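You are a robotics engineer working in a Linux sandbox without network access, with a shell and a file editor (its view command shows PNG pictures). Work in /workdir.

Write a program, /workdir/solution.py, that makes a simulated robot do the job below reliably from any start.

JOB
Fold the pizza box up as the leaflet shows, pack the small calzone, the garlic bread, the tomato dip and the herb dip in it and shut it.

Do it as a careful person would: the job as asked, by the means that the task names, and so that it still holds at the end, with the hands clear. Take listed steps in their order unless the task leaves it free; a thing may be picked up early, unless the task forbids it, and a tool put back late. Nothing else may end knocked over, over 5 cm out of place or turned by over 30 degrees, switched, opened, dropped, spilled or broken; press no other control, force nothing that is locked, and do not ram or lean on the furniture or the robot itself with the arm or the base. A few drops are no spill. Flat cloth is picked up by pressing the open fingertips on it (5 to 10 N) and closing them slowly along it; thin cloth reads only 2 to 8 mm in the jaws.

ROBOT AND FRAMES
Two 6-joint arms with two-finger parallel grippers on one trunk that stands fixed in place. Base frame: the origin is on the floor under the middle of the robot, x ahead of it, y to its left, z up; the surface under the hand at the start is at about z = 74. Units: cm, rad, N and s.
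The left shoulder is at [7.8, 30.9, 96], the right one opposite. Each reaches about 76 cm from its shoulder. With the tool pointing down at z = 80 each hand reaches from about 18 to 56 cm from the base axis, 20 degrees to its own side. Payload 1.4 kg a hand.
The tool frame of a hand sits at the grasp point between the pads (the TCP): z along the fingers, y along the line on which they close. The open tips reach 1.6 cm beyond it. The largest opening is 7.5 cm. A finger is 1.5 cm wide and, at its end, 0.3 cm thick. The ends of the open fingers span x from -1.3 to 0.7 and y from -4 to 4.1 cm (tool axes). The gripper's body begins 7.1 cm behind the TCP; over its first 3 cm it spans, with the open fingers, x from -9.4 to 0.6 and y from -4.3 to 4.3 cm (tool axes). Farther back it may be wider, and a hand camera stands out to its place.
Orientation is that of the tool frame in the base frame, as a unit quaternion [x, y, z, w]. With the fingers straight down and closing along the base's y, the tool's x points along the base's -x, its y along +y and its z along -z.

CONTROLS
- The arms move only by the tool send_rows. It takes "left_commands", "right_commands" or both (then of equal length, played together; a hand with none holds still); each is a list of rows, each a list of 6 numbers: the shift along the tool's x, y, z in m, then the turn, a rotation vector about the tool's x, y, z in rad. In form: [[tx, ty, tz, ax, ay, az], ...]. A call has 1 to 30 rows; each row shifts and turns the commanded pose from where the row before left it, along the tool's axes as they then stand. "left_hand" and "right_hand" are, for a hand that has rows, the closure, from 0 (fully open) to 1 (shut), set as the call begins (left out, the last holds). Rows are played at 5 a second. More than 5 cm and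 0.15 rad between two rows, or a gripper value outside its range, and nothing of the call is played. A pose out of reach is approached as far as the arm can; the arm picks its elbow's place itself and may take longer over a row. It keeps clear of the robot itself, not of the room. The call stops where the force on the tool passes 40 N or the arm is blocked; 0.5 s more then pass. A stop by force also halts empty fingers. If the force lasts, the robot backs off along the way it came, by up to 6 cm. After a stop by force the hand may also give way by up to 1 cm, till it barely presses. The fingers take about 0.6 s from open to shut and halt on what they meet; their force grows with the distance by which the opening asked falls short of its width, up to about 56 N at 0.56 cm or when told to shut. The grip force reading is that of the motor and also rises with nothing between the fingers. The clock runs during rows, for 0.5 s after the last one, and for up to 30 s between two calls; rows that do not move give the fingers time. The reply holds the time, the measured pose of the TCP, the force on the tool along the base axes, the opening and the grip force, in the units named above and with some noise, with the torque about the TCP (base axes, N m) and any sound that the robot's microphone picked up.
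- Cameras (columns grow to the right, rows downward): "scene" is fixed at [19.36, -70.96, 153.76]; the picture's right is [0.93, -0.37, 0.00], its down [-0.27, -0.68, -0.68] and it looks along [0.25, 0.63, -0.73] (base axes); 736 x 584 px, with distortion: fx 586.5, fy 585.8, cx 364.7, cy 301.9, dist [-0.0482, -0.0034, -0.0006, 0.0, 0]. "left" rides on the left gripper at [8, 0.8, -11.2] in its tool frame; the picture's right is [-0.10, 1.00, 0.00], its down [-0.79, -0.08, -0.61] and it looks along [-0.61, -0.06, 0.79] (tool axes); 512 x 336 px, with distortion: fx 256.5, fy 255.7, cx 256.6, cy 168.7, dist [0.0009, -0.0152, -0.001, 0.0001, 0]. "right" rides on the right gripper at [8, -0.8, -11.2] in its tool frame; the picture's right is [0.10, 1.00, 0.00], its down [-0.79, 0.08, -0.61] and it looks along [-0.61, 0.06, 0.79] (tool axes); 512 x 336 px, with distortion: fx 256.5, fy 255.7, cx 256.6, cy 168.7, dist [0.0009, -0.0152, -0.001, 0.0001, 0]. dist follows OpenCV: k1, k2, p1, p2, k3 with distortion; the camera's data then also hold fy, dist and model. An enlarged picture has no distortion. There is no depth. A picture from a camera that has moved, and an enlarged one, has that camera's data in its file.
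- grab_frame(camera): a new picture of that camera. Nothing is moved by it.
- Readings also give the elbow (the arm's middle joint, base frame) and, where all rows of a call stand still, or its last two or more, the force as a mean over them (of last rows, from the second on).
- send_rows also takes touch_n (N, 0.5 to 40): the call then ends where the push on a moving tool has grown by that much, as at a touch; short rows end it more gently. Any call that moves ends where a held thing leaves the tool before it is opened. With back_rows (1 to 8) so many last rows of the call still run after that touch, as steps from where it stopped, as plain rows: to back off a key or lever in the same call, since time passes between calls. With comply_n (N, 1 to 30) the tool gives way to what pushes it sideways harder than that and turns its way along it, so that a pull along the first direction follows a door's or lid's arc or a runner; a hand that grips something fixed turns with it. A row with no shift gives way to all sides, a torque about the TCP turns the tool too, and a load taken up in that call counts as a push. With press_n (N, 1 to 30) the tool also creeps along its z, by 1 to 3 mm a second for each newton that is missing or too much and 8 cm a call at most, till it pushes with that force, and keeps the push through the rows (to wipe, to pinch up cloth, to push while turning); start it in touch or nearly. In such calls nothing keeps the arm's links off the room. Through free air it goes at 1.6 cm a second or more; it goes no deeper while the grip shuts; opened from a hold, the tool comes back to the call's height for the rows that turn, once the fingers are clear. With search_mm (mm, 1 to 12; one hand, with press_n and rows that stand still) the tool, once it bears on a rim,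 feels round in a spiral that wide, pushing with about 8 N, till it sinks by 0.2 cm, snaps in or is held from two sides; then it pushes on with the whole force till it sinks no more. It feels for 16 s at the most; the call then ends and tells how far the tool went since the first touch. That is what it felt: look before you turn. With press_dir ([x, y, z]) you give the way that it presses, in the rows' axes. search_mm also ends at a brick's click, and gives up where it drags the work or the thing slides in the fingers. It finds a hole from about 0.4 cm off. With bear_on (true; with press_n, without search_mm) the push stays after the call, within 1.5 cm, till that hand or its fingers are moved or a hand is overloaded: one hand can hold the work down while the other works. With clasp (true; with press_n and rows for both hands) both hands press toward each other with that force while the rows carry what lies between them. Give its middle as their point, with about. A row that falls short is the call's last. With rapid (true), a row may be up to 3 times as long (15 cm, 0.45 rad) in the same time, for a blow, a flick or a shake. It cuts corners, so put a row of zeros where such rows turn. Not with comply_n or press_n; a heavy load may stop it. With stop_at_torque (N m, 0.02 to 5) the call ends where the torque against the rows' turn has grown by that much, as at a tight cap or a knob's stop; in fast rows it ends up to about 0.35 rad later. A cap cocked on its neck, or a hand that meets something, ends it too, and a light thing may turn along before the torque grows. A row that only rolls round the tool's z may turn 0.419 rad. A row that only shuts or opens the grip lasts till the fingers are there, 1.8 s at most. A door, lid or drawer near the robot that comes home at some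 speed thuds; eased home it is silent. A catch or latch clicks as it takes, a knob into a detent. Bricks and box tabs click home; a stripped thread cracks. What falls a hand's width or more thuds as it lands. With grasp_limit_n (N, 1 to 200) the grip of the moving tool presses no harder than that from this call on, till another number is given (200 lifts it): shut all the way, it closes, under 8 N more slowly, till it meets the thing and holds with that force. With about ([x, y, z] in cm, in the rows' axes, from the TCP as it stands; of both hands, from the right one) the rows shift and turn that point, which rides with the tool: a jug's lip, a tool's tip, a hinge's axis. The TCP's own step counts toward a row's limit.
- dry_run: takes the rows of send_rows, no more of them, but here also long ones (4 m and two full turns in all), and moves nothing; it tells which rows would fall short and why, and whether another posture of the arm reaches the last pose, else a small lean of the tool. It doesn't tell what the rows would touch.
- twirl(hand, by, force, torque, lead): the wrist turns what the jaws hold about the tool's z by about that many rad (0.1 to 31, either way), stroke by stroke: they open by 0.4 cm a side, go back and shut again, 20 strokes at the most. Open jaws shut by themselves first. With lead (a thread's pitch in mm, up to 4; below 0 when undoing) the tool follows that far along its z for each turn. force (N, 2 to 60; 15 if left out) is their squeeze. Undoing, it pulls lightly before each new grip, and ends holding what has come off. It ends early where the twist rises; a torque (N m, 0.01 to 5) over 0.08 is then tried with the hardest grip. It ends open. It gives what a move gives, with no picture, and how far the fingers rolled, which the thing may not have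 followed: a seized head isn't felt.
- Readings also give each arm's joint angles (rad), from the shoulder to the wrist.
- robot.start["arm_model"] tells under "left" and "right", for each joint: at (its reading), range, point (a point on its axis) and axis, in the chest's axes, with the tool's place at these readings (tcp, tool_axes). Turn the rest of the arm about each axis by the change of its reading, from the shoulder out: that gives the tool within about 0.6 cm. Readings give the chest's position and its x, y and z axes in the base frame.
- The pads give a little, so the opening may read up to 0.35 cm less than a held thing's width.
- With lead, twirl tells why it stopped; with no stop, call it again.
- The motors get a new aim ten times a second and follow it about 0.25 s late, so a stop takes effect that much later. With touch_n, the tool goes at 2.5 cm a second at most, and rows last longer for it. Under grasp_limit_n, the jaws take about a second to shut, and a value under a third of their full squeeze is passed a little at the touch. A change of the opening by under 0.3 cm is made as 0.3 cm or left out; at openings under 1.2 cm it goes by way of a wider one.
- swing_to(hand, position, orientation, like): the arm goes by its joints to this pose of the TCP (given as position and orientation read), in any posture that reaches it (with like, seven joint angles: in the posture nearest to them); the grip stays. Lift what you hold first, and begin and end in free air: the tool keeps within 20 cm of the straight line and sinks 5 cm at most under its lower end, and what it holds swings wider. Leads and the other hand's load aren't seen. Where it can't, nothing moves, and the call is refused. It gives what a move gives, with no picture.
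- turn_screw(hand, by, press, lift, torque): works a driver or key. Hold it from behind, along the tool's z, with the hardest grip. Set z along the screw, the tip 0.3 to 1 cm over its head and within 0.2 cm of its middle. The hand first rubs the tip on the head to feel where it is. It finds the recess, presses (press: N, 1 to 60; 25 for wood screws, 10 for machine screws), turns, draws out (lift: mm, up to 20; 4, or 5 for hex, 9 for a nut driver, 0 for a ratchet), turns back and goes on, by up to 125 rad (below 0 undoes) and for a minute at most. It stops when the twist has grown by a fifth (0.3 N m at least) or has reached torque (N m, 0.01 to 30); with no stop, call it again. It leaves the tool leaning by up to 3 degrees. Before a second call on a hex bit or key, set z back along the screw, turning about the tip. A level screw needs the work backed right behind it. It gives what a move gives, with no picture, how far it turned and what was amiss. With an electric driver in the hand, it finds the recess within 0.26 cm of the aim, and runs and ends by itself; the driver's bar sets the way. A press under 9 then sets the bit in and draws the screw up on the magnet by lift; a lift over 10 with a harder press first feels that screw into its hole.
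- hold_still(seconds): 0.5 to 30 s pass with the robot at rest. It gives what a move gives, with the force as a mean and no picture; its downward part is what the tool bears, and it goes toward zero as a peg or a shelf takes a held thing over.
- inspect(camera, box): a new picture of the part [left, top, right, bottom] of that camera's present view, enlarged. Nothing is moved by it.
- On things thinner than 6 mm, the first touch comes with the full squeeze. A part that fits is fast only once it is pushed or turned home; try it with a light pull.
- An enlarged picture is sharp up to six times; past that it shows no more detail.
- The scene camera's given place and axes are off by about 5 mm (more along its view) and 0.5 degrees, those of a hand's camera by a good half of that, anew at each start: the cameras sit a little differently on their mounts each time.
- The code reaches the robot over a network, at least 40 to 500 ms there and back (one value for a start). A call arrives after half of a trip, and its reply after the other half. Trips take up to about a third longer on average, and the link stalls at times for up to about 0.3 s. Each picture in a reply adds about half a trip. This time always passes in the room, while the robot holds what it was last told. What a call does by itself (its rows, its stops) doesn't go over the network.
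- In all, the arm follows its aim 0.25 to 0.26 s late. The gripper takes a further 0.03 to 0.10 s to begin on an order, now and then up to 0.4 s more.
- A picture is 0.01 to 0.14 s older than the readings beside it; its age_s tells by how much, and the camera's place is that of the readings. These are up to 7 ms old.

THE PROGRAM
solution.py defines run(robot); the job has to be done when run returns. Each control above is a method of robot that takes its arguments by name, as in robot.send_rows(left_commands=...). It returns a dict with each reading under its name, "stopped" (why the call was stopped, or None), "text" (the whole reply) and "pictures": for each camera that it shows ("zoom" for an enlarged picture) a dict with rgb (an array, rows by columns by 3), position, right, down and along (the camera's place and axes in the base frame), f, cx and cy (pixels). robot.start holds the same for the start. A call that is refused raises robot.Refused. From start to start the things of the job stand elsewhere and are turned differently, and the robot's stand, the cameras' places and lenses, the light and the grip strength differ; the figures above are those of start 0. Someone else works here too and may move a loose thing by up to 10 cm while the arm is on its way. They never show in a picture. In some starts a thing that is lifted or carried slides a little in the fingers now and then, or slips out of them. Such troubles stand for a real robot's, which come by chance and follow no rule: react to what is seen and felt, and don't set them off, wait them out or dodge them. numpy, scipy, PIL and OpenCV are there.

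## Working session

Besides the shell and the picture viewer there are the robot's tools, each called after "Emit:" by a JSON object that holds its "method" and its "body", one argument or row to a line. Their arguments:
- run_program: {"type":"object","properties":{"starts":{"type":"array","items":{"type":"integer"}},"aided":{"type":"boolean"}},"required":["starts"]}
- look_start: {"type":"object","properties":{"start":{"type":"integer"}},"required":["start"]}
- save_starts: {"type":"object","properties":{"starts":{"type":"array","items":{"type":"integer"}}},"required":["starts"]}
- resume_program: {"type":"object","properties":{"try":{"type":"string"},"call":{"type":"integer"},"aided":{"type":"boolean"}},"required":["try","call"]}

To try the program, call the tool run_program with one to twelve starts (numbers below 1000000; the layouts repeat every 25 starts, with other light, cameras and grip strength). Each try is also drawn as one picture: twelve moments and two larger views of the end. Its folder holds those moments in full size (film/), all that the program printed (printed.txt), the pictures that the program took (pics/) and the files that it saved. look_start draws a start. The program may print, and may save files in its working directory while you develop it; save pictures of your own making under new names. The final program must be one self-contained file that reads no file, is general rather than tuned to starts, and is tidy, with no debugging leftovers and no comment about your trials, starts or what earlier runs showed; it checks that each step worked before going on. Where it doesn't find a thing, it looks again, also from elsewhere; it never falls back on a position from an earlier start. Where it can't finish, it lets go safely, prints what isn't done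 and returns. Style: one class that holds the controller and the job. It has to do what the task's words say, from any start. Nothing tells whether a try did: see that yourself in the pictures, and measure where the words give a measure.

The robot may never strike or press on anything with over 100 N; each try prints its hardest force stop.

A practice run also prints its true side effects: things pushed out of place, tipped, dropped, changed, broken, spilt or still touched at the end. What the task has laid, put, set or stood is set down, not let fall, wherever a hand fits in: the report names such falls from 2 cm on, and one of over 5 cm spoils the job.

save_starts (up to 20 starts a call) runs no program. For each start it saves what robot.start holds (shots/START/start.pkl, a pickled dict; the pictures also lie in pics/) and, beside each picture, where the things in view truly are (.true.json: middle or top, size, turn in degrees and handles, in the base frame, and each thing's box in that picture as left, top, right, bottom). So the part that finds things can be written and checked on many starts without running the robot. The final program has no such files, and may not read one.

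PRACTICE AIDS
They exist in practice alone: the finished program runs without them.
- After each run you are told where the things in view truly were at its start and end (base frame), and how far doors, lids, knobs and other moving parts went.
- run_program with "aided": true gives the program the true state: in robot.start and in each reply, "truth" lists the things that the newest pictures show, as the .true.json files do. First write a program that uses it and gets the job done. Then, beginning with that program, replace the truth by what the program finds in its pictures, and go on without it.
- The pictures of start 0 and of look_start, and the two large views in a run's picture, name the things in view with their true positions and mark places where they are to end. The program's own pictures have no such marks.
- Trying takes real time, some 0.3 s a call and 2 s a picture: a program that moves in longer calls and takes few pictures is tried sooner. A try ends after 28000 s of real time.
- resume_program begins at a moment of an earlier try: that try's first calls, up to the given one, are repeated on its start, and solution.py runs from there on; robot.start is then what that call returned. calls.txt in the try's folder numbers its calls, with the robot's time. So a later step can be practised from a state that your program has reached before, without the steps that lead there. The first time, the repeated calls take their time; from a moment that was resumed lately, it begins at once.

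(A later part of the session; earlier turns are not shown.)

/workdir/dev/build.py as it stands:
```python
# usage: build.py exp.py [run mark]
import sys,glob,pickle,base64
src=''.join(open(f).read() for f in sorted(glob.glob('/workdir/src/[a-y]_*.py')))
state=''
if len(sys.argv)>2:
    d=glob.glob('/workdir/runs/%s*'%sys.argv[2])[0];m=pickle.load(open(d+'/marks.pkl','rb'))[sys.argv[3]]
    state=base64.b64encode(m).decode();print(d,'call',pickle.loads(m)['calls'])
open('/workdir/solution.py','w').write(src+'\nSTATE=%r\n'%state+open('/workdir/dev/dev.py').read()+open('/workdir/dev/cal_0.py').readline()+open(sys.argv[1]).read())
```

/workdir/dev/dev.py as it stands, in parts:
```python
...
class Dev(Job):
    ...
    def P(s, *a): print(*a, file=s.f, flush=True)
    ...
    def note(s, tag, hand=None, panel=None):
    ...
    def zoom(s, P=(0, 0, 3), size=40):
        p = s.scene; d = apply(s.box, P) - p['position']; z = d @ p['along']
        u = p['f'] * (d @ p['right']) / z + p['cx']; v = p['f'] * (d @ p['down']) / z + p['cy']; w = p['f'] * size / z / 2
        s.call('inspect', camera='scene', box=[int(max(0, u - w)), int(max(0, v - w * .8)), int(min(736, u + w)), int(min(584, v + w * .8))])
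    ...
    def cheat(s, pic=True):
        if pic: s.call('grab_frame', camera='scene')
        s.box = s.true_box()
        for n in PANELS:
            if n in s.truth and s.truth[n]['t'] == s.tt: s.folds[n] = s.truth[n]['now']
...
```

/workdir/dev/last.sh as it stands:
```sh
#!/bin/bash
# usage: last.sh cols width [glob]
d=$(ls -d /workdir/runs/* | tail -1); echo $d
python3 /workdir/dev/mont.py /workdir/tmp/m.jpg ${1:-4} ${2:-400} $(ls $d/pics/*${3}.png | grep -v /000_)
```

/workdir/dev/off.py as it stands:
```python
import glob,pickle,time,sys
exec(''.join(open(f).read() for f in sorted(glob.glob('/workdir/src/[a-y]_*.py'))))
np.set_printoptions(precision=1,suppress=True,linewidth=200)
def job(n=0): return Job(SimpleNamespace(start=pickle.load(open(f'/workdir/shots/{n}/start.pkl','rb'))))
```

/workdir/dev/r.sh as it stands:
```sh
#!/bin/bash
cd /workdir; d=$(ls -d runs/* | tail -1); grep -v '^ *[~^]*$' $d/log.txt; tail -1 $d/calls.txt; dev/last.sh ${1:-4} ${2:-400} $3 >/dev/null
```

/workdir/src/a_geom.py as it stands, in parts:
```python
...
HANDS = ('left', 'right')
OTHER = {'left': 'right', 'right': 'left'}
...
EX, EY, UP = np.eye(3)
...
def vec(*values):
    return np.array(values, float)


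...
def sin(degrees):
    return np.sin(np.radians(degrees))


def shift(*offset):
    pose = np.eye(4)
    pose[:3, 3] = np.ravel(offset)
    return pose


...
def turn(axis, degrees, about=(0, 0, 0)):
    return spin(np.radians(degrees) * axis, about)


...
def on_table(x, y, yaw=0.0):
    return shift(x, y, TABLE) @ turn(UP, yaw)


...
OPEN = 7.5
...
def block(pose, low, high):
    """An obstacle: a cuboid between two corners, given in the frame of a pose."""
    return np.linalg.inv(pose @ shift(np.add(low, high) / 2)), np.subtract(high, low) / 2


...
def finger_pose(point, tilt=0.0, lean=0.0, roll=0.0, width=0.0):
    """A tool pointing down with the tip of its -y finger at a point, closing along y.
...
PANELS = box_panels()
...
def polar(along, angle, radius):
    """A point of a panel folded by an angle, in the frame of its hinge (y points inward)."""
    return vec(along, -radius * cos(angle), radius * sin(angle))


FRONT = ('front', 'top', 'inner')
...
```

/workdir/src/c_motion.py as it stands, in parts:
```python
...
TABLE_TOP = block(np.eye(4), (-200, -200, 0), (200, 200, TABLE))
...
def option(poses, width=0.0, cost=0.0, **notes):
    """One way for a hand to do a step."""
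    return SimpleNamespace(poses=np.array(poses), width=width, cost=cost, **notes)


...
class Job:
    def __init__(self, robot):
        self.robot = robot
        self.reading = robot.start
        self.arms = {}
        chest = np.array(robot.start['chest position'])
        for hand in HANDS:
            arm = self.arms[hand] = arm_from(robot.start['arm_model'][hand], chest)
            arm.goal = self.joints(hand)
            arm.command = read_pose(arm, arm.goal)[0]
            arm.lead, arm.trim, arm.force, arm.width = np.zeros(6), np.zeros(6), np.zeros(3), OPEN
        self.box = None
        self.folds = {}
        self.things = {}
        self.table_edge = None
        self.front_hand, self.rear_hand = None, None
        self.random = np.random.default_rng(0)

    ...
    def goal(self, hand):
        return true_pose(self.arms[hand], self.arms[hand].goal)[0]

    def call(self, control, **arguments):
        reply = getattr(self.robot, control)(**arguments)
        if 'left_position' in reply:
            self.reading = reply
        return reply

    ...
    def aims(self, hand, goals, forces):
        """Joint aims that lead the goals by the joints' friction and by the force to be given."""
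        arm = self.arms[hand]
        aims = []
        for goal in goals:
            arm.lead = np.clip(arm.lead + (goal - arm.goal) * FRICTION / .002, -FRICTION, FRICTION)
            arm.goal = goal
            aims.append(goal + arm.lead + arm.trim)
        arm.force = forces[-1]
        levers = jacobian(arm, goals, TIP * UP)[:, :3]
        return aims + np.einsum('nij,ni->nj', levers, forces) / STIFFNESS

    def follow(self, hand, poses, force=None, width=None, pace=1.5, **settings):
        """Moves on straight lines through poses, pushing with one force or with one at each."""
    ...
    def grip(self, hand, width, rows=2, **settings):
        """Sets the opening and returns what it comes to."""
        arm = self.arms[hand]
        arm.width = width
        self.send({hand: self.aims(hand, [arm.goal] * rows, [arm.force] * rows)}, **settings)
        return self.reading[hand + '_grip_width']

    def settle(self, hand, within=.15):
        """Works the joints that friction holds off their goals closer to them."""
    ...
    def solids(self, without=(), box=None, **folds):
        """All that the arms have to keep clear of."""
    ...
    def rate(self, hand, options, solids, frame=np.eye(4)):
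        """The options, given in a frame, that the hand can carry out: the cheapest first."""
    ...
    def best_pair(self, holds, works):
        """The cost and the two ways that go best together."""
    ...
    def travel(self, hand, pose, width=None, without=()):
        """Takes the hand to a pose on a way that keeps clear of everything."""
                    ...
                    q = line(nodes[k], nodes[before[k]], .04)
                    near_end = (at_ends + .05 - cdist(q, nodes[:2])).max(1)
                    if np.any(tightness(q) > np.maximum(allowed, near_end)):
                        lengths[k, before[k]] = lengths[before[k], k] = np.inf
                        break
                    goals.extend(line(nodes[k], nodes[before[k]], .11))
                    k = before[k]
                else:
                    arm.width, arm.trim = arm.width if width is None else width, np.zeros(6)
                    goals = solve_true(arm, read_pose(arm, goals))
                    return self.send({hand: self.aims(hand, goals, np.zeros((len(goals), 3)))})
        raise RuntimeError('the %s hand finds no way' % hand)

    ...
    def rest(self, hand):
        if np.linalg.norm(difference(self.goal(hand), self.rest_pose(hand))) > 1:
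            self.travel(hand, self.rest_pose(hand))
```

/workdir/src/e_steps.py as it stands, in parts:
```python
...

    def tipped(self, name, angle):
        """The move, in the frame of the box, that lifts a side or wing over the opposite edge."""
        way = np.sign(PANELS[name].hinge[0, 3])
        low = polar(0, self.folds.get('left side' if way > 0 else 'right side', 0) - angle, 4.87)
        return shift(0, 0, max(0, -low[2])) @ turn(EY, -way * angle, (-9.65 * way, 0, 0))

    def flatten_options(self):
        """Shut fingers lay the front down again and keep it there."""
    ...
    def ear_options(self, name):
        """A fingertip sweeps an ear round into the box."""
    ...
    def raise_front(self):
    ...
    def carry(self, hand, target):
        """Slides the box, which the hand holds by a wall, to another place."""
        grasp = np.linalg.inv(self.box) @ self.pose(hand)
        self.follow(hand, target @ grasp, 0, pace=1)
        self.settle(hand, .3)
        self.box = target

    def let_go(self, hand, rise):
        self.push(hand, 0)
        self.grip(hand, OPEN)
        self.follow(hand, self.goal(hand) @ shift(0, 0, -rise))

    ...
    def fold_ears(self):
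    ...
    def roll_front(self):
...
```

View /workdir/tmp/a.jpg

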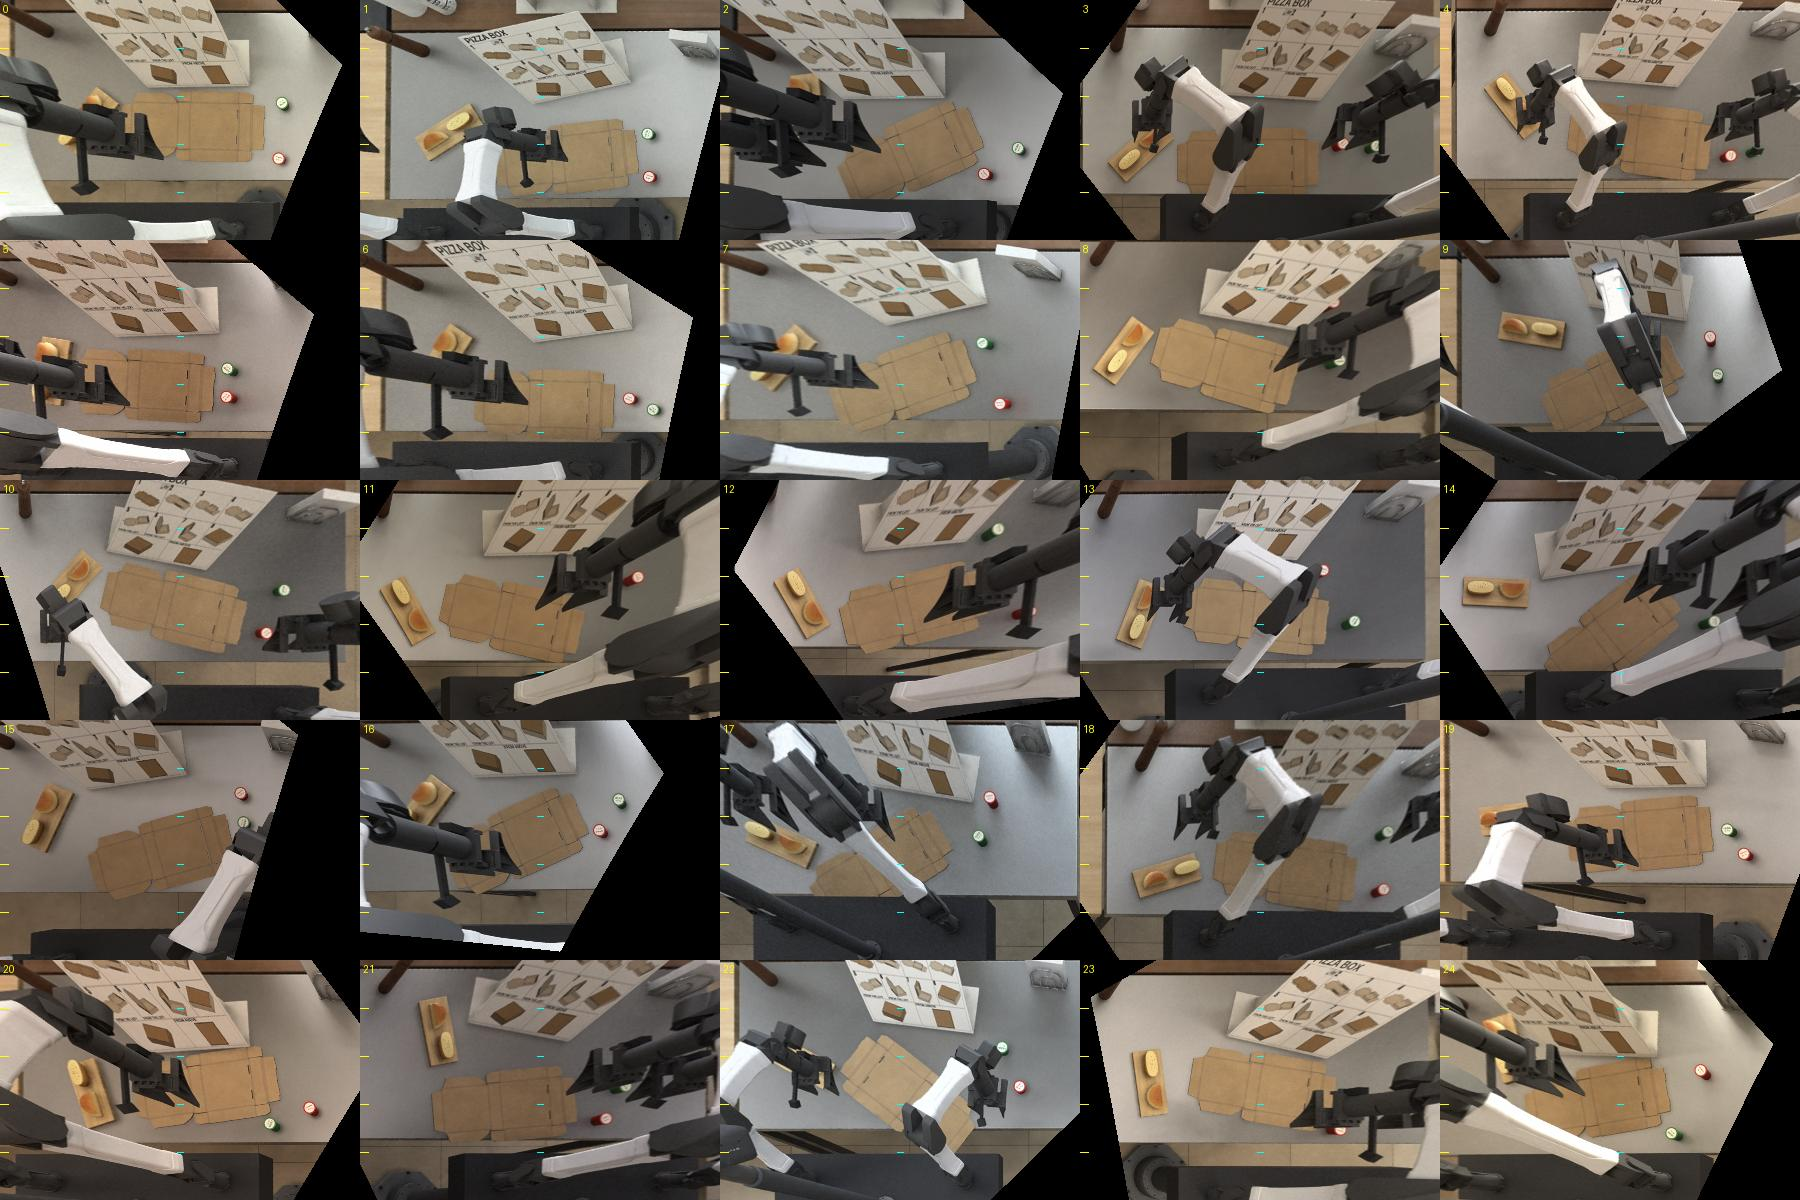

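```bash
cd /workdir
cat > dev/map1.py <<'E'
exec(open('/workdir/dev/off.py').read())
s=job(0)
def opts(name,end=143):
    hinge,length,angle=s.hinge(name),PANELS[name].length,40
    edge=polar(0,angle,length); O=[]
    for along,tilt,lean,roll in itertools.product((-6,0,6),(0,),range(-40,41,10),(0,180)):
        low=.7+.8*abs(sin(lean))
        around=finger_pose(vec(along,-2.2,low),tilt,lean,roll)
        held=finger_pose(polar(along,90-tilt,2.4),tilt,lean,roll)
        O.append(option(hinge@[around@shift(0,0,-5),*[turn(EX,90-tilt-a)@held for a in np.linspace(90-tilt,end,3)]],1.,(lean/40)**2,lean=lean))
    return O
O={n:opts(n) for n in('left side','right side')}
t=time.time()
for yaw in(-20,0,20,40):
    print('yaw',yaw,' near | far ; y=',list(range(18,-25,-6)))
    for x in(30,34,38,42,46):
        out=[]
        for n in O:
            for y in range(18,-25,-6):
                w=sorted([w for h in HANDS for w in s.rate(h,O[n],[TABLE_TOP],on_table(x,y,yaw))[:1]],key=lambda w:w.cost)
                out.append('%s%.1f'%(w[0].hand[0],w[0].cost) if w else ' -- ')
            out.append('|')
        print(x,*out)
print(time.time()-t)
E
python3 dev/map1.py
```

```text
yaw -20  near | far ; y= [18, 12, 6, 0, -6, -12, -18, -24]
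30  --   --   --   --   --   --   --   --  | l1.4 r1.2 r1.5 r0.1 r0.0 r0.0 r0.0 r0.1 |
34  --   --   --   --  r2.8 r2.8 r2.8 r2.8 | l0.0 l0.0 l0.0 r0.0 r0.0 r0.0 r0.0 r0.0 |
38 r4.0 r1.7 r0.6 r0.6 r0.5 r0.6 r0.6 r0.9 | l0.0 l0.0 r0.1 r0.1 r0.0 r0.0 r0.0 r0.0 |
42 r0.8 r0.7 r0.4 r0.6 r0.6 r0.6 r1.3 r1.7 | l0.4 r0.6 r0.2 r0.1 r0.1 r0.0 r0.0 r0.0 |
46 r1.7 r1.7 r0.6 r0.6 r1.1 r1.7 r1.7 r3.8 | r1.7 r0.9 r0.6 r0.3 r0.2 r0.2 r0.1 r0.1 |
yaw 0  near | far ; y= [18, 12, 6, 0, -6, -12, -18, -24]
30  --   --   --   --   --   --   --   --  | l2.2 l2.2 l2.2  --  r2.2 r2.2 r2.2 r3.4 |
34  --   --   --   --   --   --   --   --  | l0.1 l0.1 l0.1 l0.8 r0.2 r0.2 r0.2 r0.9 |
38 r1.8 r1.7 r1.7 r1.7 r1.7 r1.7 l1.8 r3.3 | l0.0 l0.0 l0.1 l0.2 r0.1 r0.0 r0.0 r0.0 |
42  --  r4.1 l3.5 l3.5 l3.5 l4.0  --   --  | l0.0 l0.1 l0.4 l0.6 r0.4 r0.1 r0.0 r0.0 |
46  --   --   --   --   --   --   --   --  | l3.0 l3.0 l3.0 l3.9 r3.0 r3.0 r3.0 r3.0 |
yaw 20  near | far ; y= [18, 12, 6, 0, -6, -12, -18, -24]
30  --   --   --   --   --   --   --   --  | l0.0 l0.0 l0.0 l0.1 l1.5 l1.2 r1.4 r0.3 |
34 l2.8 l2.8 l2.8  --   --   --   --  r3.2 | l0.0 l0.0 l0.0 l0.0 r0.0 r0.0 r0.0 r0.0 |
38 l0.6 l0.6 l0.4 l0.6 l0.6 l1.7 l4.0 r3.5 | l0.0 l0.0 l0.0 l0.1 l0.1 r0.0 r0.0 r0.0 |
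42 l1.3 l0.6 l0.6 l0.6 l0.4 l0.7 l0.8 l1.8 | l0.0 l0.0 l0.1 l0.1 l0.2 l0.6 r0.4 r0.0 |
46 l1.7 l1.7 l1.1 l0.6 l0.6 l1.7 l1.7 l3.0 | l0.1 l0.2 l0.2 l0.3 l0.6 l0.8 l1.7 r2.2 |
yaw 40  near | far ; y= [18, 12, 6, 0, -6, -12, -18, -24]
30 l2.0 l2.4  --   --   --   --  r3.3 r3.0 | l0.0 l0.0 l0.0 l0.1 r0.0 r0.0 r0.0 r0.0 |
34 l1.0 l0.7 l0.9 l2.0  --   --   --  r2.0 | l0.0 l0.0 l0.0 l0.0 r0.0 r0.0 r0.0 r0.0 |
38 l0.3 l0.1 l0.2 l0.3 l0.6 l2.0 r3.0 r2.0 | l0.0 l0.0 l0.0 l0.0 l0.0 r0.0 r0.0 r0.0 |
42 l0.2 l0.2 l0.1 l0.2 l0.2 l1.5  --  r1.7 | l0.0 l0.0 l0.0 l0.0 l0.1 l0.2 r0.0 r0.0 |
46 l0.3 l0.2 l0.2 l0.1 l0.2 l0.2 l1.5 r2.4 | l0.0 l0.0 l0.1 l0.1 l0.2 l0.2 l0.6 r0.1 |
0.8895609378814697
```

```bash
cd /workdir && python3 - <<'E'
import re
p='src/c_motion.py'; s=open(p).read()
s=s.replace("arm.lead, arm.trim, arm.force, arm.width = np.zeros(6), np.zeros(6), np.zeros(3), OPEN","arm.lead, arm.trim, arm.force, arm.width = np.zeros(6), np.zeros(6), np.zeros(3), OPEN")
s=s.replace("""            arm.goal = goal
            aims.append""","""            arm.trim = arm.trim * np.exp(-abs(goal - arm.goal) / .05) * (arm.trim * arm.lead > 0)
            arm.goal = goal
            aims.append""")
s=s.replace("arm.width, arm.trim = arm.width if width is None else width, np.zeros(6)","arm.width = arm.width if width is None else width")
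open(p,'w').write(s)
p='src/e_steps.py'; s=open(p).read()
s=s.replace("""    def tipped(self""","""    def overbend_options(self, name, places):
        \"\"\"A panel that stands half up is taken by its faces and turned to its crease's end.\"\"\"
        hinge, angle = self.hinge(name), self.folds[name]
        edge = polar(0, angle, PANELS[name].length)
        options = []
        for along, lean, roll in itertools.product(places, range(-40, 41, 10), (0, 180)):
            around = finger_pose(vec(along, .7 * edge[1], 1.2), 0, lean, roll)
            held = finger_pose(vec(along, 0, 2), 0, lean, roll)
            turned = [turn(EX, 90 - a) @ held for a in (90, 118, 146, 118, 90)]
            way = [shift(0, 0, 5) @ around, around, *turned, shift(0, 0, 5) @ held]
            options.append(option(hinge @ way, 1.0, (lean / 40) ** 2 + along ** 2 / 200, lean=lean, along=along))
        return options

    def overbend(self, name, work):
        hand = work.hand
        self.travel(hand, work.poses[0], OPEN)
        self.follow(hand, work.poses[1])
        self.settle(hand, .3)
        self.note('around', hand)
        self.grip(hand, 0, rows=3)
        self.note('shut', hand)
        self.follow(hand, work.poses[2:5], -3 * UP)
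        self.note('over', hand)
        self.follow(hand, work.poses[5:7], 0)
        self.grip(hand, 4)
        self.follow(hand, work.poses[7])
        self.note('free', hand)

    def tipped(self""")
open(p,'w').write(s)
E
cat > dev/x6.py <<'E'
def over(s):
    for name in ('right side', 'left side'):
        ways = sorted([w for h in HANDS for w in s.rate(h, s.overbend_options(name, (-6, 0, 6)), s.solids([n for n in PANELS if n.startswith(name[:4])]), s.box)], key=lambda w: w.cost)
        w = ways[0]; s.P('---', name, len(ways), w.hand, w.cost, w.along, w.lean)
        s.overbend(name, w); s.folds[name] = 83; s.rest(w.hand); s.cheat(); s.note('seen')
def ears(s):
    s.fold_ears(); s.rest('left'); s.rest('right'); s.zoom(); s.cheat(False); s.note('seen')
def front2(s):
    s.raise_front(); s.let_go('right', 9); s.rest('left'); s.rest('right'); s.zoom(); s.cheat(False); s.note('seen')
def roll(s):
    s.roll_front(); s.let_go('right', 6); s.rest('left'); s.rest('right'); s.zoom(); s.cheat(False); s.note('seen')
STEPS = [over, ears]
E
python3 dev/build.py dev/x6.py 030 flat
```

```text
/workdir/runs/030_start0 call 145
```

Emit:
{"method": "resume_program", "body": {
  "try": "030_start0",
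  "call": 145,
  "aided": true
}}

```text
start 0: the program ran to its end; ended at 221 s after 75 calls; force stops 0; side effects: none; picture: runs/031_start0/film.png
truly, at the start (base frame, cm): pizza box middle [47.5, -14.2, 74.1], turned -1.0 degrees; small calzone middle [54.0, 33.8, 76.5], turned 142.0 degrees; pizza box inside top [47.5, -14.0, 74.3], turned -1.0 degrees; garlic bread middle [43.7, 42.0, 76.2], turned 142.0 degrees; tomato dip middle [33.7, -41.8, 75.5], turned -107.0 degrees; herb dip middle [56.1, -43.2, 75.5], turned 125.0 degrees; serving board middle [49.4, 37.6, 74.5], turned 52.0 degrees; pizza box left side middle [35.4, -13.9, 74.1], turned to 0.0 degrees (shut 90.0, open 0.0); pizza box left front ear middle [35.1, -26.7, 74.1], turned to -0.0 degrees (shut 90.0, open 0.0); pizza box left back ear middle [35.7, -1.3, 74.1], turned to 0.0 degrees (shut 90.0, open 0.0); pizza box lid flap middle [48.4, 22.2, 74.1], turned to 0.0 degrees (shut 90.0, open 0.0); pizza box front wall middle [47.2, -26.8, 74.1], turned to -0.0 degrees (shut 90.0, open 0.0); pizza box back wall middle [47.8, -1.6, 74.1], turned to -0.0 degrees (shut 90.0, open 0.0); pizza box wall top middle [47.1, -29.6, 74.1], turned to -0.0 degrees (shut 90.0, open 0.0); pizza box inner wall middle [47.1, -32.4, 74.1], turned to 0.0 degrees (shut 90.0, open 0.0); pizza box left lid wing middle [37.0, 11.1, 74.1], turned to 0.0 degrees (shut 90.0, open 0.0)
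truly, at the end (base frame, cm): pizza box middle [40.0, -6.8, 74.2], turned 5.0 degrees; small calzone middle [54.0, 33.8, 76.5], turned 142.0 degrees; pizza box inside top [40.0, -6.6, 74.3], turned 5.0 degrees; garlic bread middle [43.7, 42.0, 76.2], turned 142.0 degrees; tomato dip middle [33.7, -41.8, 75.5], turned -107.0 degrees; herb dip middle [56.1, -43.2, 75.5], turned 125.0 degrees; pizza box inner wall middle [41.6, -24.7, 75.8], turned to 0.2 degrees (shut 90.0, open 0.0); pizza box wall top middle [41.3, -22.1, 75.2], turned to -0.4 degrees (shut 90.0, open 0.0); pizza box left back ear middle [30.8, 3.2, 77.4], turned to 70.3 degrees (shut 90.0, open 0.0); pizza box front wall middle [41.1, -19.3, 74.7], turned to 11.9 degrees (shut 90.0, open 0.0); pizza box left front ear middle [32.9, -17.7, 77.6], turned to 82.7 degrees (shut 90.0, open 0.0); pizza box left side middle [29.4, -7.8, 76.4], turned to 66.1 degrees (shut 90.0, open 0.0); pizza box back wall middle [38.9, 5.8, 74.2], turned to -0.2 degrees (shut 90.0, open 0.0); pizza box right front ear middle [51.8, -18.5, 76.4], turned to -10.3 degrees (shut 90.0, open 0.0); pizza box right back ear middle [49.3, 6.6, 76.5], turned to -3.4 degrees (shut 90.0, open 0.0); pizza box left lid wing middle [26.7, 17.2, 74.2], turned to 1.3 degrees (shut 90.0, open 0.0)
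truly, parts that move: pizza box left side turns from 90 (shut) to 0 (open) degrees: 0 at the start, -1.2 to 140.4 on the way, 66.1 at the end; pizza box left front ear turns from 90 (shut) to 0 (open) degrees: -0 at the start, -35.7 to 149.1 on the way, 82.7 at the end; pizza box left back ear turns from 90 (shut) to 0 (open) degrees: 0 at the start, -5.9 to 137.2 on the way, 70.3 at the end; pizza box lid flap turns from 90 (shut) to 0 (open) degrees: 0 at the start, 0 to 0 on the way, 0 at the end; pizza box front wall turns from 90 (shut) to 0 (open) degrees: -0 at the start, -0 to 83.9 on the way, 11.9 at the end; pizza box back wall turns from 90 (shut) to 0 (open) degrees: -0 at the start, -2.5 to 5.6 on the way, -0.2 at the end; pizza box wall top turns from 90 (shut) to 0 (open) degrees: -0 at the start, -2.3 to 9.8 on the way, -0.4 at the end; pizza box inner wall turns from 90 (shut) to 0 (open) degrees: 0 at the start, -1.2 to 8.6 on the way, 0.2 at the end
```

```bash
cd /workdir && dev/r.sh 3 500
```

```text
--- right side 20 right 0.9084529467748526 -6 -10
around r [12.7 -5.9 1.8] e [0.4 0.1 0.5] F [-0. -0. 0.] w7.49 pb=[39.0, -7.2, 74.2]/9/0 ls=40 lfe=-4 lbe=1 fr=13 lw=1 rfe=-3 rs=38 rw=1
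shut r [12.8 -5.7 3.9] e [0.5 0.3 2.6] F [-1. -0. 1.] w0.20 pb=[42.0, -6.5, 74.3]/9/1 rfe=-14 rs=90
over r [ 8.7 -5.8 2.4] e [0.7 0.2 1.1] F [3. 1. 8.] w0.31 pb=[40.8, -6.8, 74.1]/9/0 lfe=-3 rfe=-16 rs=143 rbe=-9
free r [ 9.6 -6. 6.9] e [-0.1 0. -0.2] F [-1. 0. -1.] w4.02 pb=[39.7, -6.4, 74.2]/6/0 lfe=-5 rfe=-10 rs=75 rbe=-3
seen
--- left side 2 left 3.36588100972614 6 -40
around l [-12.3 -5.9 1.2] e [-0.1 0.1 -0.2] F [-0. 1. -1.] w7.49 pb=[39.8, -6.4, 74.2]/6/0 lfe=-3
shut l [-11.5 -7.6 3.2] e [ 0.8 -1.6 1.8] F [ 0. 0. -0.] w0.20 pb=[38.5, -7.6, 74.2]/6/0 ls=86 lfe=-13
over l [-7.1 -7. 1.8] e [ 0.8 -1. 0.5] F [-2. -1. 5.] w0.23 pb=[40.9, -7.7, 74.2]/3/0 ls=140 lfe=-16 lbe=-5
free l [-9.5 -6.1 7.1] e [ 0.1 -0.1 -0. ] F [ 0. -0. -0.] w4.02 pb=[39.9, -6.8, 74.2]/5/0 ls=73 lfe=-14 lbe=-1
seen
== over: call 189, 183 s
plan the left front ear 79 5 hold 0.2 work 1.3 crowd 0.21
flat r [ -0.6 -18.4 0.1] e [-0.6 0.1 -0.2] F [ 0. 0. 19.] w0.00 pb=[40.0, -6.8, 74.2]/5/0 fr=0
ear l [-7.7 -7.4 4.1] e [0.1 0.2 0.1] F [-1. 2. 1.] w0.00 ls=70 lfe=141
ear l [-7.9 7.2 4. ] e [ 0.2 0.2 -0. ] F [-0. 2. 1.] w0.00 ls=66 lfe=83 lbe=137
Traceback (most recent call last):
  File "solution.py", line 937, in run
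    if step.__name__ not in s.done: step(s); s.mark(step.__name__)
  File "solution.py", line 949, in ears
    s.fold_ears(); s.rest('left'); s.rest('right'); s.zoom(); s.cheat(False); s.note('seen')
  File "solution.py", line 827, in fold_ears
    hold, work = self.choose('the ' + name, holds, works)
  File "solution.py", line 908, in choose
    t = time.time(); h, w = Job.choose(s, what, holds, works)
  File "solution.py", line 718, in choose
    raise RuntimeError('the arms cannot get at ' + what)
RuntimeError: the arms cannot get at the right front ear
end lbe=70 fr=12
220 220.9 s grab_frame
```

```bash
cd /workdir
cat > dev/map2.py <<'E'
exec(open('/workdir/dev/off.py').read())
s=job(0); s.folds={'left side':76,'right side':76,'front':0}
ears=[n for n in PANELS if 'ear' in n]
O={n:s.ear_options(n) for n in ears}; H=s.flatten_options()
for w in H: w.poses=w.poses[-2:]
t=time.time();print(ears)
for yaw in(0,20,40):
    print('yaw',yaw,' y=',list(range(12,-13,-6)))
    for x in(32,37,42):
        out=[]
        for y in range(12,-13,-6):
            s.box=on_table(x,y,yaw)
            holds={h:s.rate(h,H,s.solids(FRONT),s.box) for h in HANDS}
            for n in ears:
                c=[(s.best_pair(holds[OTHER[h]],s.rate(h,O[n],s.solids([n]),s.box))[0],h) for h in HANDS]
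                out.append('/'.join('%.0f'%v if v<9.5 else '-' for v,h in c))
            out.append('|')
        print(x,*out)
print(time.time()-t)
E
python3 dev/map2.py
```

```text
['left front ear', 'left back ear', 'right front ear', 'right back ear']
yaw 0  y= [12, 6, 0, -6, -12]
32 4/- 2/- 2/- 0/- | 4/- 2/- 2/- 0/- | 4/- 3/- 3/- 0/- | 4/- 3/- 3/- 0/- | -/- 3/- -/- 0/- |
37 1/- 1/- 2/6 0/- | 1/- 1/- 2/6 0/- | 1/- 1/- 3/- 0/- | 2/- 1/- 4/- 0/- | 4/- 1/- -/- 0/- |
42 1/- 0/- 2/4 0/- | 1/- 0/- 2/4 0/- | 1/- 0/- 3/4 0/- | 2/- 1/- -/- 1/- | 3/- 1/- -/- 1/- |
yaw 20  y= [12, 6, 0, -6, -12]
32 2/- -/- 1/4 0/- | 2/- -/- 2/- 0/- | 2/- -/- 1/- 0/- | 3/- -/- 2/- 0/- | -/- -/- 4/- 0/- |
37 2/4 1/- 1/- 0/- | 2/- 1/- 2/7 0/- | 2/- 1/- 2/- 0/- | 2/- 2/- 3/- 0/- | 4/- 2/- -/- 0/- |
42 2/- 0/- 2/- 0/- | 2/- 0/- 2/- 0/- | 2/- 1/- 3/- 0/- | 2/- 1/- -/- 0/- | -/- 1/- -/- 0/- |
yaw 40  y= [12, 6, 0, -6, -12]
32 2/2 -/- 1/- 0/- | 2/4 -/- 1/- 0/- | 2/- -/- 1/- 0/- | 2/- -/- 2/- 0/- | 4/- -/- 2/- 0/- |
37 2/5 4/- 1/- 0/- | 2/- 4/- 1/- 0/- | 2/- 4/- 2/- 0/- | 2/- 4/- 2/- 0/- | -/- -/- -/- 0/- |
42 2/- 1/- 2/- 0/- | 2/- 1/- 2/- 0/- | 2/- 1/- 2/- 0/- | 6/- 1/- -/- 0/- | -/- 1/- -/- 0/- |
25.295857667922974
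```

```bash
cd /workdir && cat > dev/x6.py <<'E'
def overbend(self, name, work, to=None):
        hand = work.hand
        self.travel(hand, work.poses[0], OPEN)
        self.follow(hand, work.poses[1])
        self.settle(hand, .3)
        self.grip(hand, 0, rows=3)
        self.note('shut', hand)
        for k in range(1 if to is not None else 3):
            self.follow(hand, work.poses[2:5], -3 * UP)
            if to is None: self.call('hold_still', seconds=5)
            self.note('over', hand)
            self.follow(hand, work.poses[5:7], 0)
        if to is not None: self.carry(hand, to); self.note('carried', hand)
        for w in (.6, 1.3, 2, 4): self.grip(hand, w, 1); self.note('open', hand)
        self.follow(hand, shift(0, 0, 5) @ self.goal(hand))
        self.note('free', hand)
def over(s):
    t = s.truth['serving board']; s.things['board'] = block(on_table(*t['centre'][:2], t['yaw']), (-5.8, -13.5, 0), (5.8, 13.5, 1))
    for name in ('right side', 'left side'):
        ways = sorted([w for h in HANDS for w in s.rate(h, s.overbend_options(name, (-6, 0, 6)), s.solids([n for n in PANELS if n.startswith(name[:4])]), s.box)], key=lambda w: w.cost)
        w = ways[0]; s.P('---', name, len(ways), w.hand, w.cost, w.along, w.lean)
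        overbend(s, name, w, on_table(39, -1, 25) if name[0] == 'r' else None); s.folds[name] = 83; s.rest(w.hand); s.cheat(); s.note('seen')
def ears(s):
    s.fold_ears(); s.rest('left'); s.rest('right'); s.zoom(); s.cheat(False); s.note('seen')
def front2(s):
    s.raise_front(); s.let_go('right', 9); s.rest('left'); s.rest('right'); s.zoom(); s.cheat(False); s.note('seen')
def roll(s):
    s.roll_front(); s.let_go('right', 6); s.rest('left'); s.rest('right'); s.zoom(); s.cheat(False); s.note('seen')
STEPS = [over, ears, front2, roll]
E
python3 dev/build.py dev/x6.py 030 flat
```

```text
/workdir/runs/030_start0 call 145
```

Emit:
{"method": "resume_program", "body": {
  "try": "030_start0",
  "call": 145,
  "aided": true
}}

```text
start 0: the program ran to its end; ended at 396 s after 255 calls; force stops 0; side effects: pz box is still touched; picture: runs/032_start0/film.png
truly, at the start (base frame, cm): pizza box middle [47.5, -14.2, 74.1], turned -1.0 degrees; small calzone middle [54.0, 33.8, 76.5], turned 142.0 degrees; pizza box inside top [47.5, -14.0, 74.3], turned -1.0 degrees; garlic bread middle [43.7, 42.0, 76.2], turned 142.0 degrees; tomato dip middle [33.7, -41.8, 75.5], turned -107.0 degrees; herb dip middle [56.1, -43.2, 75.5], turned 125.0 degrees; serving board middle [49.4, 37.6, 74.5], turned 52.0 degrees; pizza box left side middle [35.4, -13.9, 74.1], turned to 0.0 degrees (shut 90.0, open 0.0); pizza box left front ear middle [35.1, -26.7, 74.1], turned to -0.0 degrees (shut 90.0, open 0.0); pizza box left back ear middle [35.7, -1.3, 74.1], turned to 0.0 degrees (shut 90.0, open 0.0); pizza box lid flap middle [48.4, 22.2, 74.1], turned to 0.0 degrees (shut 90.0, open 0.0); pizza box front wall middle [47.2, -26.8, 74.1],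 turned to -0.0 degrees (shut 90.0, open 0.0); pizza box back wall middle [47.8, -1.6, 74.1], turned to -0.0 degrees (shut 90.0, open 0.0); pizza box wall top middle [47.1, -29.6, 74.1], turned to -0.0 degrees (shut 90.0, open 0.0); pizza box inner wall middle [47.1, -32.4, 74.1], turned to 0.0 degrees (shut 90.0, open 0.0); pizza box left lid wing middle [37.0, 11.1, 74.1], turned to 0.0 degrees (shut 90.0, open 0.0)
truly, at the end (base frame, cm): pizza box middle [41.0, -2.9, 74.1], turned 24.0 degrees; small calzone middle [54.0, 33.8, 76.5], turned 142.0 degrees; pizza box inside top [40.9, -2.7, 74.3], turned 24.0 degrees; garlic bread middle [43.7, 42.0, 76.2], turned 142.0 degrees; tomato dip middle [33.7, -41.8, 75.5], turned -107.0 degrees; herb dip middle [56.1, -43.2, 75.5], turned 125.0 degrees; pizza box front wall middle [46.1, -14.4, 74.3], turned to 2.4 degrees (shut 90.0, open 0.0); pizza box back wall middle [35.8, 8.7, 74.1], turned to 0.0 degrees (shut 90.0, open 0.0); pizza box wall top middle [47.2, -16.9, 74.4], turned to -0.8 degrees (shut 90.0, open 0.0); pizza box left back ear middle [29.8, 4.0, 76.9], turned to 69.9 degrees (shut 90.0, open 0.0); pizza box right back ear middle [44.1, 10.0, 77.4], turned to 76.8 degrees (shut 90.0, open 0.0); pizza box left front ear middle [37.1, -18.5, 76.6], turned to 1.7 degrees (shut 90.0, open 0.0); pizza box inner wall middle [48.3, -19.4, 74.4], turned to -0.2 degrees (shut 90.0, open 0.0); pizza box left side middle [31.8, -6.9, 76.6], turned to 81.7 degrees (shut 90.0, open 0.0); pizza box right side middle [50.6, 1.4, 76.5], turned to 68.8 degrees (shut 90.0, open 0.0); pizza box right front ear middle [56.2, -10.0, 76.3], turned to -9.5 degrees (shut 90.0, open 0.0)
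truly, parts that move: pizza box left side turns from 90 (shut) to 0 (open) degrees: 0 at the start, 0 to 143.6 on the way, 81.7 at the end; pizza box left front ear turns from 90 (shut) to 0 (open) degrees: -0 at the start, -20 to 4 on the way, 1.7 at the end; pizza box left back ear turns from 90 (shut) to 0 (open) degrees: 0 at the start, -17.2 to 132.4 on the way, 69.9 at the end; pizza box lid flap turns from 90 (shut) to 0 (open) degrees: 0 at the start, 0 to 0 on the way, 0 at the end; pizza box front wall turns from 90 (shut) to 0 (open) degrees: -0 at the start, -0.5 to 13.6 on the way, 2.4 at the end; pizza box back wall turns from 90 (shut) to 0 (open) degrees: -0 at the start, -0.7 to 0.5 on the way, 0 at the end; pizza box wall top turns from 90 (shut) to 0 (open) degrees: -0 at the start, -1.2 to -0 on the way, -0.8 at the end; pizza box inner wall turns from 90 (shut) to 0 (open) degrees: 0 at the start, -0.8 to 0.5 on the way, -0.2 at the end
```

```bash
cd /workdir && dev/r.sh 4 400
```

```text
--- right side 20 right 0.9084529467748526 -6 -10
shut r [11.7 -5.9 3. ] e [-0.6 0.1 1.7] F [-2. 0. 8.] w0.23 pb=[40.9, -6.7, 74.2]/8/0 ls=40 lfe=-4 lbe=1 fr=14 lw=1 rfe=-14 rs=88 rw=1
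over r [ 8.4 -6. 2. ] e [0.4 0. 0.7] F [ 3. -0. 9.] w0.31 pb=[40.1, -7.0, 74.1]/9/0 lfe=-3 rfe=-17 rs=143 rbe=-7
carried r [11.5 -5.6 3.1] e [-0.1 0. 0. ] F [-5. -0. 2.] w0.20 pb=[40.8, 0.1, 74.2]/24/0 fr=13 rfe=-14 rs=95 rbe=-3
open r [11.4 -5.5 3.1] e [-0.1 0. 0. ] F [-3. -0. 4.] w0.51 pb=[40.4, -0.2, 74.2]/25/0 rfe=-13 rs=89
open r [11.5 -5.5 3.1] e [-0.1 0. 0. ] F [-3. -1. 0.] w1.33 pb=[40.1, -0.3, 74.2]/25/0 rfe=-11 rs=80
open r [11.5 -5.5 3.1] e [-0.1 0. 0. ] F [-3. -0. 1.] w2.03 rfe=-10 rs=75
open r [11.5 -5.5 3.1] e [-0.1 0. 0. ] F [-3. -0. 1.] w4.02
free r [11.9 -5.5 8.5] e [0.4 0.1 0.4] F [-2. -1. 0.] w4.02
seen
--- left side 5 left 1.3964608834493883 0 -30
shut l [-11.5 -2.8 4.2] e [ 0.8 -2.8 2.8] F [-1. -0. 1.] w0.20 pb=[39.9, -3.1, 74.3]/26/1 ls=87 lfe=-14 ba=1 rs=74
over l [-6.7 -1.4 2.3] e [ 1.3 -1.4 1. ] F [-0. -1. 7.] w0.20 pb=[41.3, -2.1, 74.1]/21/0 ls=143 lfe=-18 lbe=-14 fr=14 ba=0
over l [-7.1 -1.2 2.2] e [ 0.9 -1.2 1. ] F [-0. -2. 6.] w0.20 pb=[40.9, -2.2, 74.1]/20/0 lfe=-19 lbe=-16
over l [-7.2 -1.3 2.3] e [ 0.8 -1.3 1. ] F [-1. -2. 7.] w0.20 pb=[40.7, -2.2, 74.1]/21/0 ls=144 lfe=-20 lbe=-17
open l [-9.7 -1.4 3.6] e [-0.1 -1.4 1.4] F [ 0. -1. -0.] w0.59 pb=[41.0, -2.3, 74.1]/23/0 ls=90 lfe=-14 lbe=-6
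open l [-9.6 -1.3 3.5] e [ 0. -1.3 1.4] F [-0. -0. 0.] w1.33 pb=[41.0, -2.3, 74.2]/23/0 ls=86
open l [-9.6 -1.1 3.5] e [ 0.1 -1.1 1.3] F [-0. 0. -0.] w2.03
open l [-9.6 -1.1 3.4] e [ 0. -1.1 1.3] F [-0. 0. 0.] w4.02
free l [-9.6 -0.3 7.4] e [ 0. -0.3 0.2] F [-0. 1. -1.] w4.02
seen
== over: call 208, 217 s
plan the left front ear 68 21 hold 0.3 work 1.3 crowd 0.06
flat r [ -7.2 -18.5 0.1] e [-0.2 -0. -0.2] F [-1. 1. 17.] w0.00 pb=[41.1, -2.2, 74.2]/23/0 fr=0
ear l [-6.6 -8.4 4.3] e [ 0.6 -0.8 0.6] F [-1. -3. 4.] w0.00 pb=[41.1, -2.1, 74.2]/23/0 ls=123 lfe=1
ear l [-7.9 8.6 3.7] e [-0.4 0. -0. ] F [1. 1. 3.] w0.00 pb=[40.6, -2.1, 74.2]/25/0 ls=84 lbe=132
ear l [ 6.8 -8.1 3.9] e [0.2 0.1 0.2] F [ 1. -3. -1.] w0.00 ls=82 lbe=70 rs=69
ear l [7.5 7.2 3.8] e [0. 0. 0.1] F [-1. 3. 0.] w0.00 rs=70 rbe=142
off r [ -6.8 -18.3 3.4] e [0.2 0.2 0.1] F [-1. 1. -1.] w0.00 pb=[40.7, -2.1, 74.2]/25/0 fr=2 rs=66 rbe=77
seen rfe=-9
== ears: call 265, 287 s
plan the front wall 138 12 hold 0.9 work 0.1 crowd -0.16
lifted r [ -1.9 -12.6 7.3] e [-0.4 3. -0. ] F [-0. -0. -0.] w4.99 pb=[40.9, -2.8, 74.1]/24/0 to=-1 rs=69
upright r [-2.1 -8. 3.2] e [-0.6 1.2 -0.1] F [-0. -1. 1.] w4.99
lifted r [ -1.9 -12.6 7.4] e [-0.4 3. 0. ] F [ 0. 0. -2.] w4.99 pb=[41.0, -2.9, 74.1]/24/0 in=-1
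upright r [-2. -7.9 3.2] e [-0.5 1.3 -0.2] F [-0. -0. 1.] w4.99
lifted r [ -1.8 -12.7 7.4] e [-0.3 2.9 0.1] F [ 1. 0. -1.] w4.99 to=0 in=0
upright r [-2. -7.9 3.2] e [-0.5 1.3 -0.1] F [ 0. -0. 0.] w4.99
lifted r [ -1.9 -12.6 7.3] e [-0.4 3. -0. ] F [ 0. -0. -2.] w4.99 to=-1
upright r [-2.1 -7.9 3.2] e [-0.6 1.3 -0.2] F [-1. -0. 0.] w4.99
Traceback (most recent call last):
  File "solution.py", line 937, in run
    if step.__name__ not in s.done: step(s); s.mark(step.__name__)
  File "solution.py", line 968, in front2
    s.raise_front(); s.let_go('right', 9); s.rest('left'); s.rest('right'); s.zoom(); s.cheat(False); s.note('seen')
  File "solution.py", line 763, in raise_front
    raise RuntimeError('the front wall does not come up')
RuntimeError: the front wall does not come up
end lfe=2
400 396.0 s grab_frame
```

```bash
cd /workdir && cat > dev/x7.py <<'E'
def creep(self):
        s = self; name = 'right side'
        ways = sorted([w for h in HANDS for w in s.rate(h, s.overbend_options(name, (-6, 0, 6)), s.solids([n for n in PANELS if n.startswith(name[:4])]), s.box)], key=lambda w: w.cost)
        work = ways[0]
        hand = work.hand
        self.travel(hand, work.poses[0], OPEN)
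        self.follow(hand, work.poses[1])
        self.settle(hand, .3)
        for last, t in ((2, 30), (2, 60), (4, 3), (4, 10), (4, 30), (4, 60)):
            self.grip(hand, 0, rows=3)
            self.follow(hand, work.poses[2:last + 1], -3 * UP)
            for k in range(1 + t // 31): self.call('hold_still', seconds=min(t, 30))
            self.note('over %d' % t, hand)
            self.follow(hand, work.poses[5:7] if last == 4 else work.poses[6], 0)
            for w in (.6, 1.3, 2, 6): self.grip(hand, w, 1)
            self.note('open', hand)
            self.call('hold_still', seconds=10); self.note('later')
STEPS = [creep]
E
python3 dev/build.py dev/x7.py 030 flat
```

```text
/workdir/runs/030_start0 call 145
```

Emit:
{"method": "resume_program", "body": {
  "try": "030_start0",
  "call": 145,
  "aided": true
}}

```text
start 0: the program ran to its end; ended at 475 s after 104 calls; force stops 0; side effects: none; picture: runs/033_start0/film.png
truly, at the start (base frame, cm): pizza box middle [47.5, -14.2, 74.1], turned -1.0 degrees; small calzone middle [54.0, 33.8, 76.5], turned 142.0 degrees; pizza box inside top [47.5, -14.0, 74.3], turned -1.0 degrees; garlic bread middle [43.7, 42.0, 76.2], turned 142.0 degrees; tomato dip middle [33.7, -41.8, 75.5], turned -107.0 degrees; herb dip middle [56.1, -43.2, 75.5], turned 125.0 degrees; serving board middle [49.4, 37.6, 74.5], turned 52.0 degrees; pizza box left side middle [35.4, -13.9, 74.1], turned to 0.0 degrees (shut 90.0, open 0.0); pizza box left front ear middle [35.1, -26.7, 74.1], turned to -0.0 degrees (shut 90.0, open 0.0); pizza box left back ear middle [35.7, -1.3, 74.1], turned to 0.0 degrees (shut 90.0, open 0.0); pizza box lid flap middle [48.4, 22.2, 74.1], turned to 0.0 degrees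 (shut 90.0, open 0.0); pizza box front wall middle [47.2, -26.8, 74.1], turned to -0.0 degrees (shut 90.0, open 0.0); pizza box back wall middle [47.8, -1.6, 74.1], turned to -0.0 degrees (shut 90.0, open 0.0); pizza box wall top middle [47.1, -29.6, 74.1], turned to -0.0 degrees (shut 90.0, open 0.0); pizza box inner wall middle [47.1, -32.4, 74.1], turned to 0.0 degrees (shut 90.0, open 0.0); pizza box left lid wing middle [37.0, 11.1, 74.1], turned to 0.0 degrees (shut 90.0, open 0.0)
truly, at the end (base frame, cm): pizza box middle [28.3, -4.4, 74.2], turned -11.0 degrees; small calzone middle [54.0, 33.8, 76.5], turned 142.0 degrees; pizza box inside top [28.3, -4.2, 74.3], turned -11.0 degrees; garlic bread middle [43.7, 42.0, 76.2], turned 142.0 degrees; tomato dip middle [33.7, -41.8, 75.5], turned -107.0 degrees; herb dip middle [56.1, -43.2, 75.5], turned 125.0 degrees; pizza box right side middle [39.9, -6.6, 75.3], turned to 26.7 degrees (shut 90.0, open 0.0); pizza box right front ear middle [37.6, -19.1, 75.2], turned to -1.9 degrees (shut 90.0, open 0.0); pizza box right back ear middle [42.3, 5.8, 75.3], turned to 0.0 degrees (shut 90.0, open 0.0); pizza box lid flap middle [35.1, 31.3, 74.2], turned to 0.1 degrees (shut 90.0, open 0.0); box leaflet middle [73.5, -7.8, 87.3], turned -89.0 degrees; pizza box front wall middle [26.0, -16.7, 74.8], turned to 14.8 degrees (shut 90.0, open 0.0); pizza box wall top middle [25.5, -19.4, 75.5], turned to -0.4 degrees (shut 90.0, open 0.0); pizza box left lid wing middle [22.0, 22.3, 74.2], turned to 1.2 degrees (shut 90.0, open 0.0); pizza box lid middle [32.9, 19.9, 74.1], turned to 0.0 degrees (shut 90.0, open 0.0); pizza box inner wall middle [25.0, -22.0, 76.2], turned to 0.3 degrees (shut 90.0, open 0.0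)
truly, parts that move: pizza box left side turns from 90 (shut) to 0 (open) degrees: 0 at the start, 0 to 40.3 on the way, 40.2 at the end; pizza box left front ear turns from 90 (shut) to 0 (open) degrees: -0 at the start, -3.7 to -0 on the way, -3.3 at the end; pizza box left back ear turns from 90 (shut) to 0 (open) degrees: 0 at the start, 0 to 0 on the way, 0 at the end; pizza box lid flap turns from 90 (shut) to 0 (open) degrees: 0 at the start, 0 to 0.1 on the way, 0.1 at the end; pizza box front wall turns from 90 (shut) to 0 (open) degrees: -0 at the start, -0 to 14.8 on the way, 14.8 at the end; pizza box back wall turns from 90 (shut) to 0 (open) degrees: -0 at the start, -0.4 to 3.8 on the way, -0 at the end; pizza box wall top turns from 90 (shut) to 0 (open) degrees: -0 at the start, -0.4 to -0 on the way, -0.4 at the end; pizza box inner wall turns from 90 (shut) to 0 (open) degrees: 0 at the start, 0 to 0.3 on the way, 0.3 at the end
```

```bash
cd /workdir && dev/r.sh 4 400
```

```text
over 30 r [10.5 -5.7 3.1] e [0.8 0.3 1. ] F [ 4. -0. 6.] w0.20 pb=[40.0, -7.0, 74.1]/9/0 ls=40 lfe=-3 lbe=1 fr=14 lw=1 rfe=-14 rs=92 rw=1
open r [10.1 -5.9 3.7] e [0.4 0.1 1.6] F [-2. -0. -0.] w5.97 pb=[37.3, -7.5, 74.2]/8/0 rfe=-9 rs=54
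later
over 60 r [ 9.7 -5.7 3.9] e [0.1 0.3 1.8] F [ 1. -0. 10.] w0.43 pb=[37.1, -7.7, 74.2]/9/0 rfe=-7 rs=63
open r [ 9.8 -5.8 4. ] e [0.1 0.2 1.9] F [-0. -0. -0.] w5.97 pb=[36.6, -7.7, 74.2]/8/0 rs=54
later
over 3 r [ 7.3 -6.5 0.3] e [-0.7 -0.5 -0.9] F [2. 0. 4.] w0.00 pb=[32.6, -6.4, 76.3]/-2/13 fr=15 ba=3 li=1 rfe=0 rs=13
open r [ 9.6 -5.9 2.2] e [-0.1 0.1 0.1] F [-2. -1. 0.] w6.01 pb=[32.1, -6.4, 74.2]/-3/0 fr=14 ba=0 li=0 rfe=-2 rs=28
later
over 10 r [ 6.4 -6.9 0.1] e [-1.6 -0.9 -1.1] F [-5. -1. 8.] w0.00 pb=[29.6, -5.3, 74.4]/-8/2 fr=15 rfe=-1 rs=13
open r [ 9.7 -6. 2.1] e [ 0. -0. -0.] F [-2. 1. 1.] w6.01 pb=[29.7, -5.2, 74.2]/-8/0 rfe=-2 rs=27
later
over 30 r [ 6.2 -6.9 0.2] e [-1.7 -0.9 -1. ] F [-5. -0. 9.] w0.00 pb=[28.8, -4.8, 74.3]/-9/1 rfe=-1 rs=15
open r [ 9.6 -6. 2.2] e [-0. 0. 0.] F [-2. 0. 0.] w6.01 pb=[28.8, -4.8, 74.2]/-9/0 rfe=-2 rs=27
later
over 60 r [ 6.2 -6.8 0.2] e [-1.7 -0.8 -1.1] F [-5. -0. 7.] w0.00 pb=[28.3, -4.4, 74.2]/-11/0 rfe=-1 rs=17
open r [ 9.6 -6. 2.2] e [-0.1 0. 0.1] F [-2. -0. 1.] w6.01 rfe=-2 rs=27
later
== creep: call 249, 475 s
249 475.3 s hold_still
```

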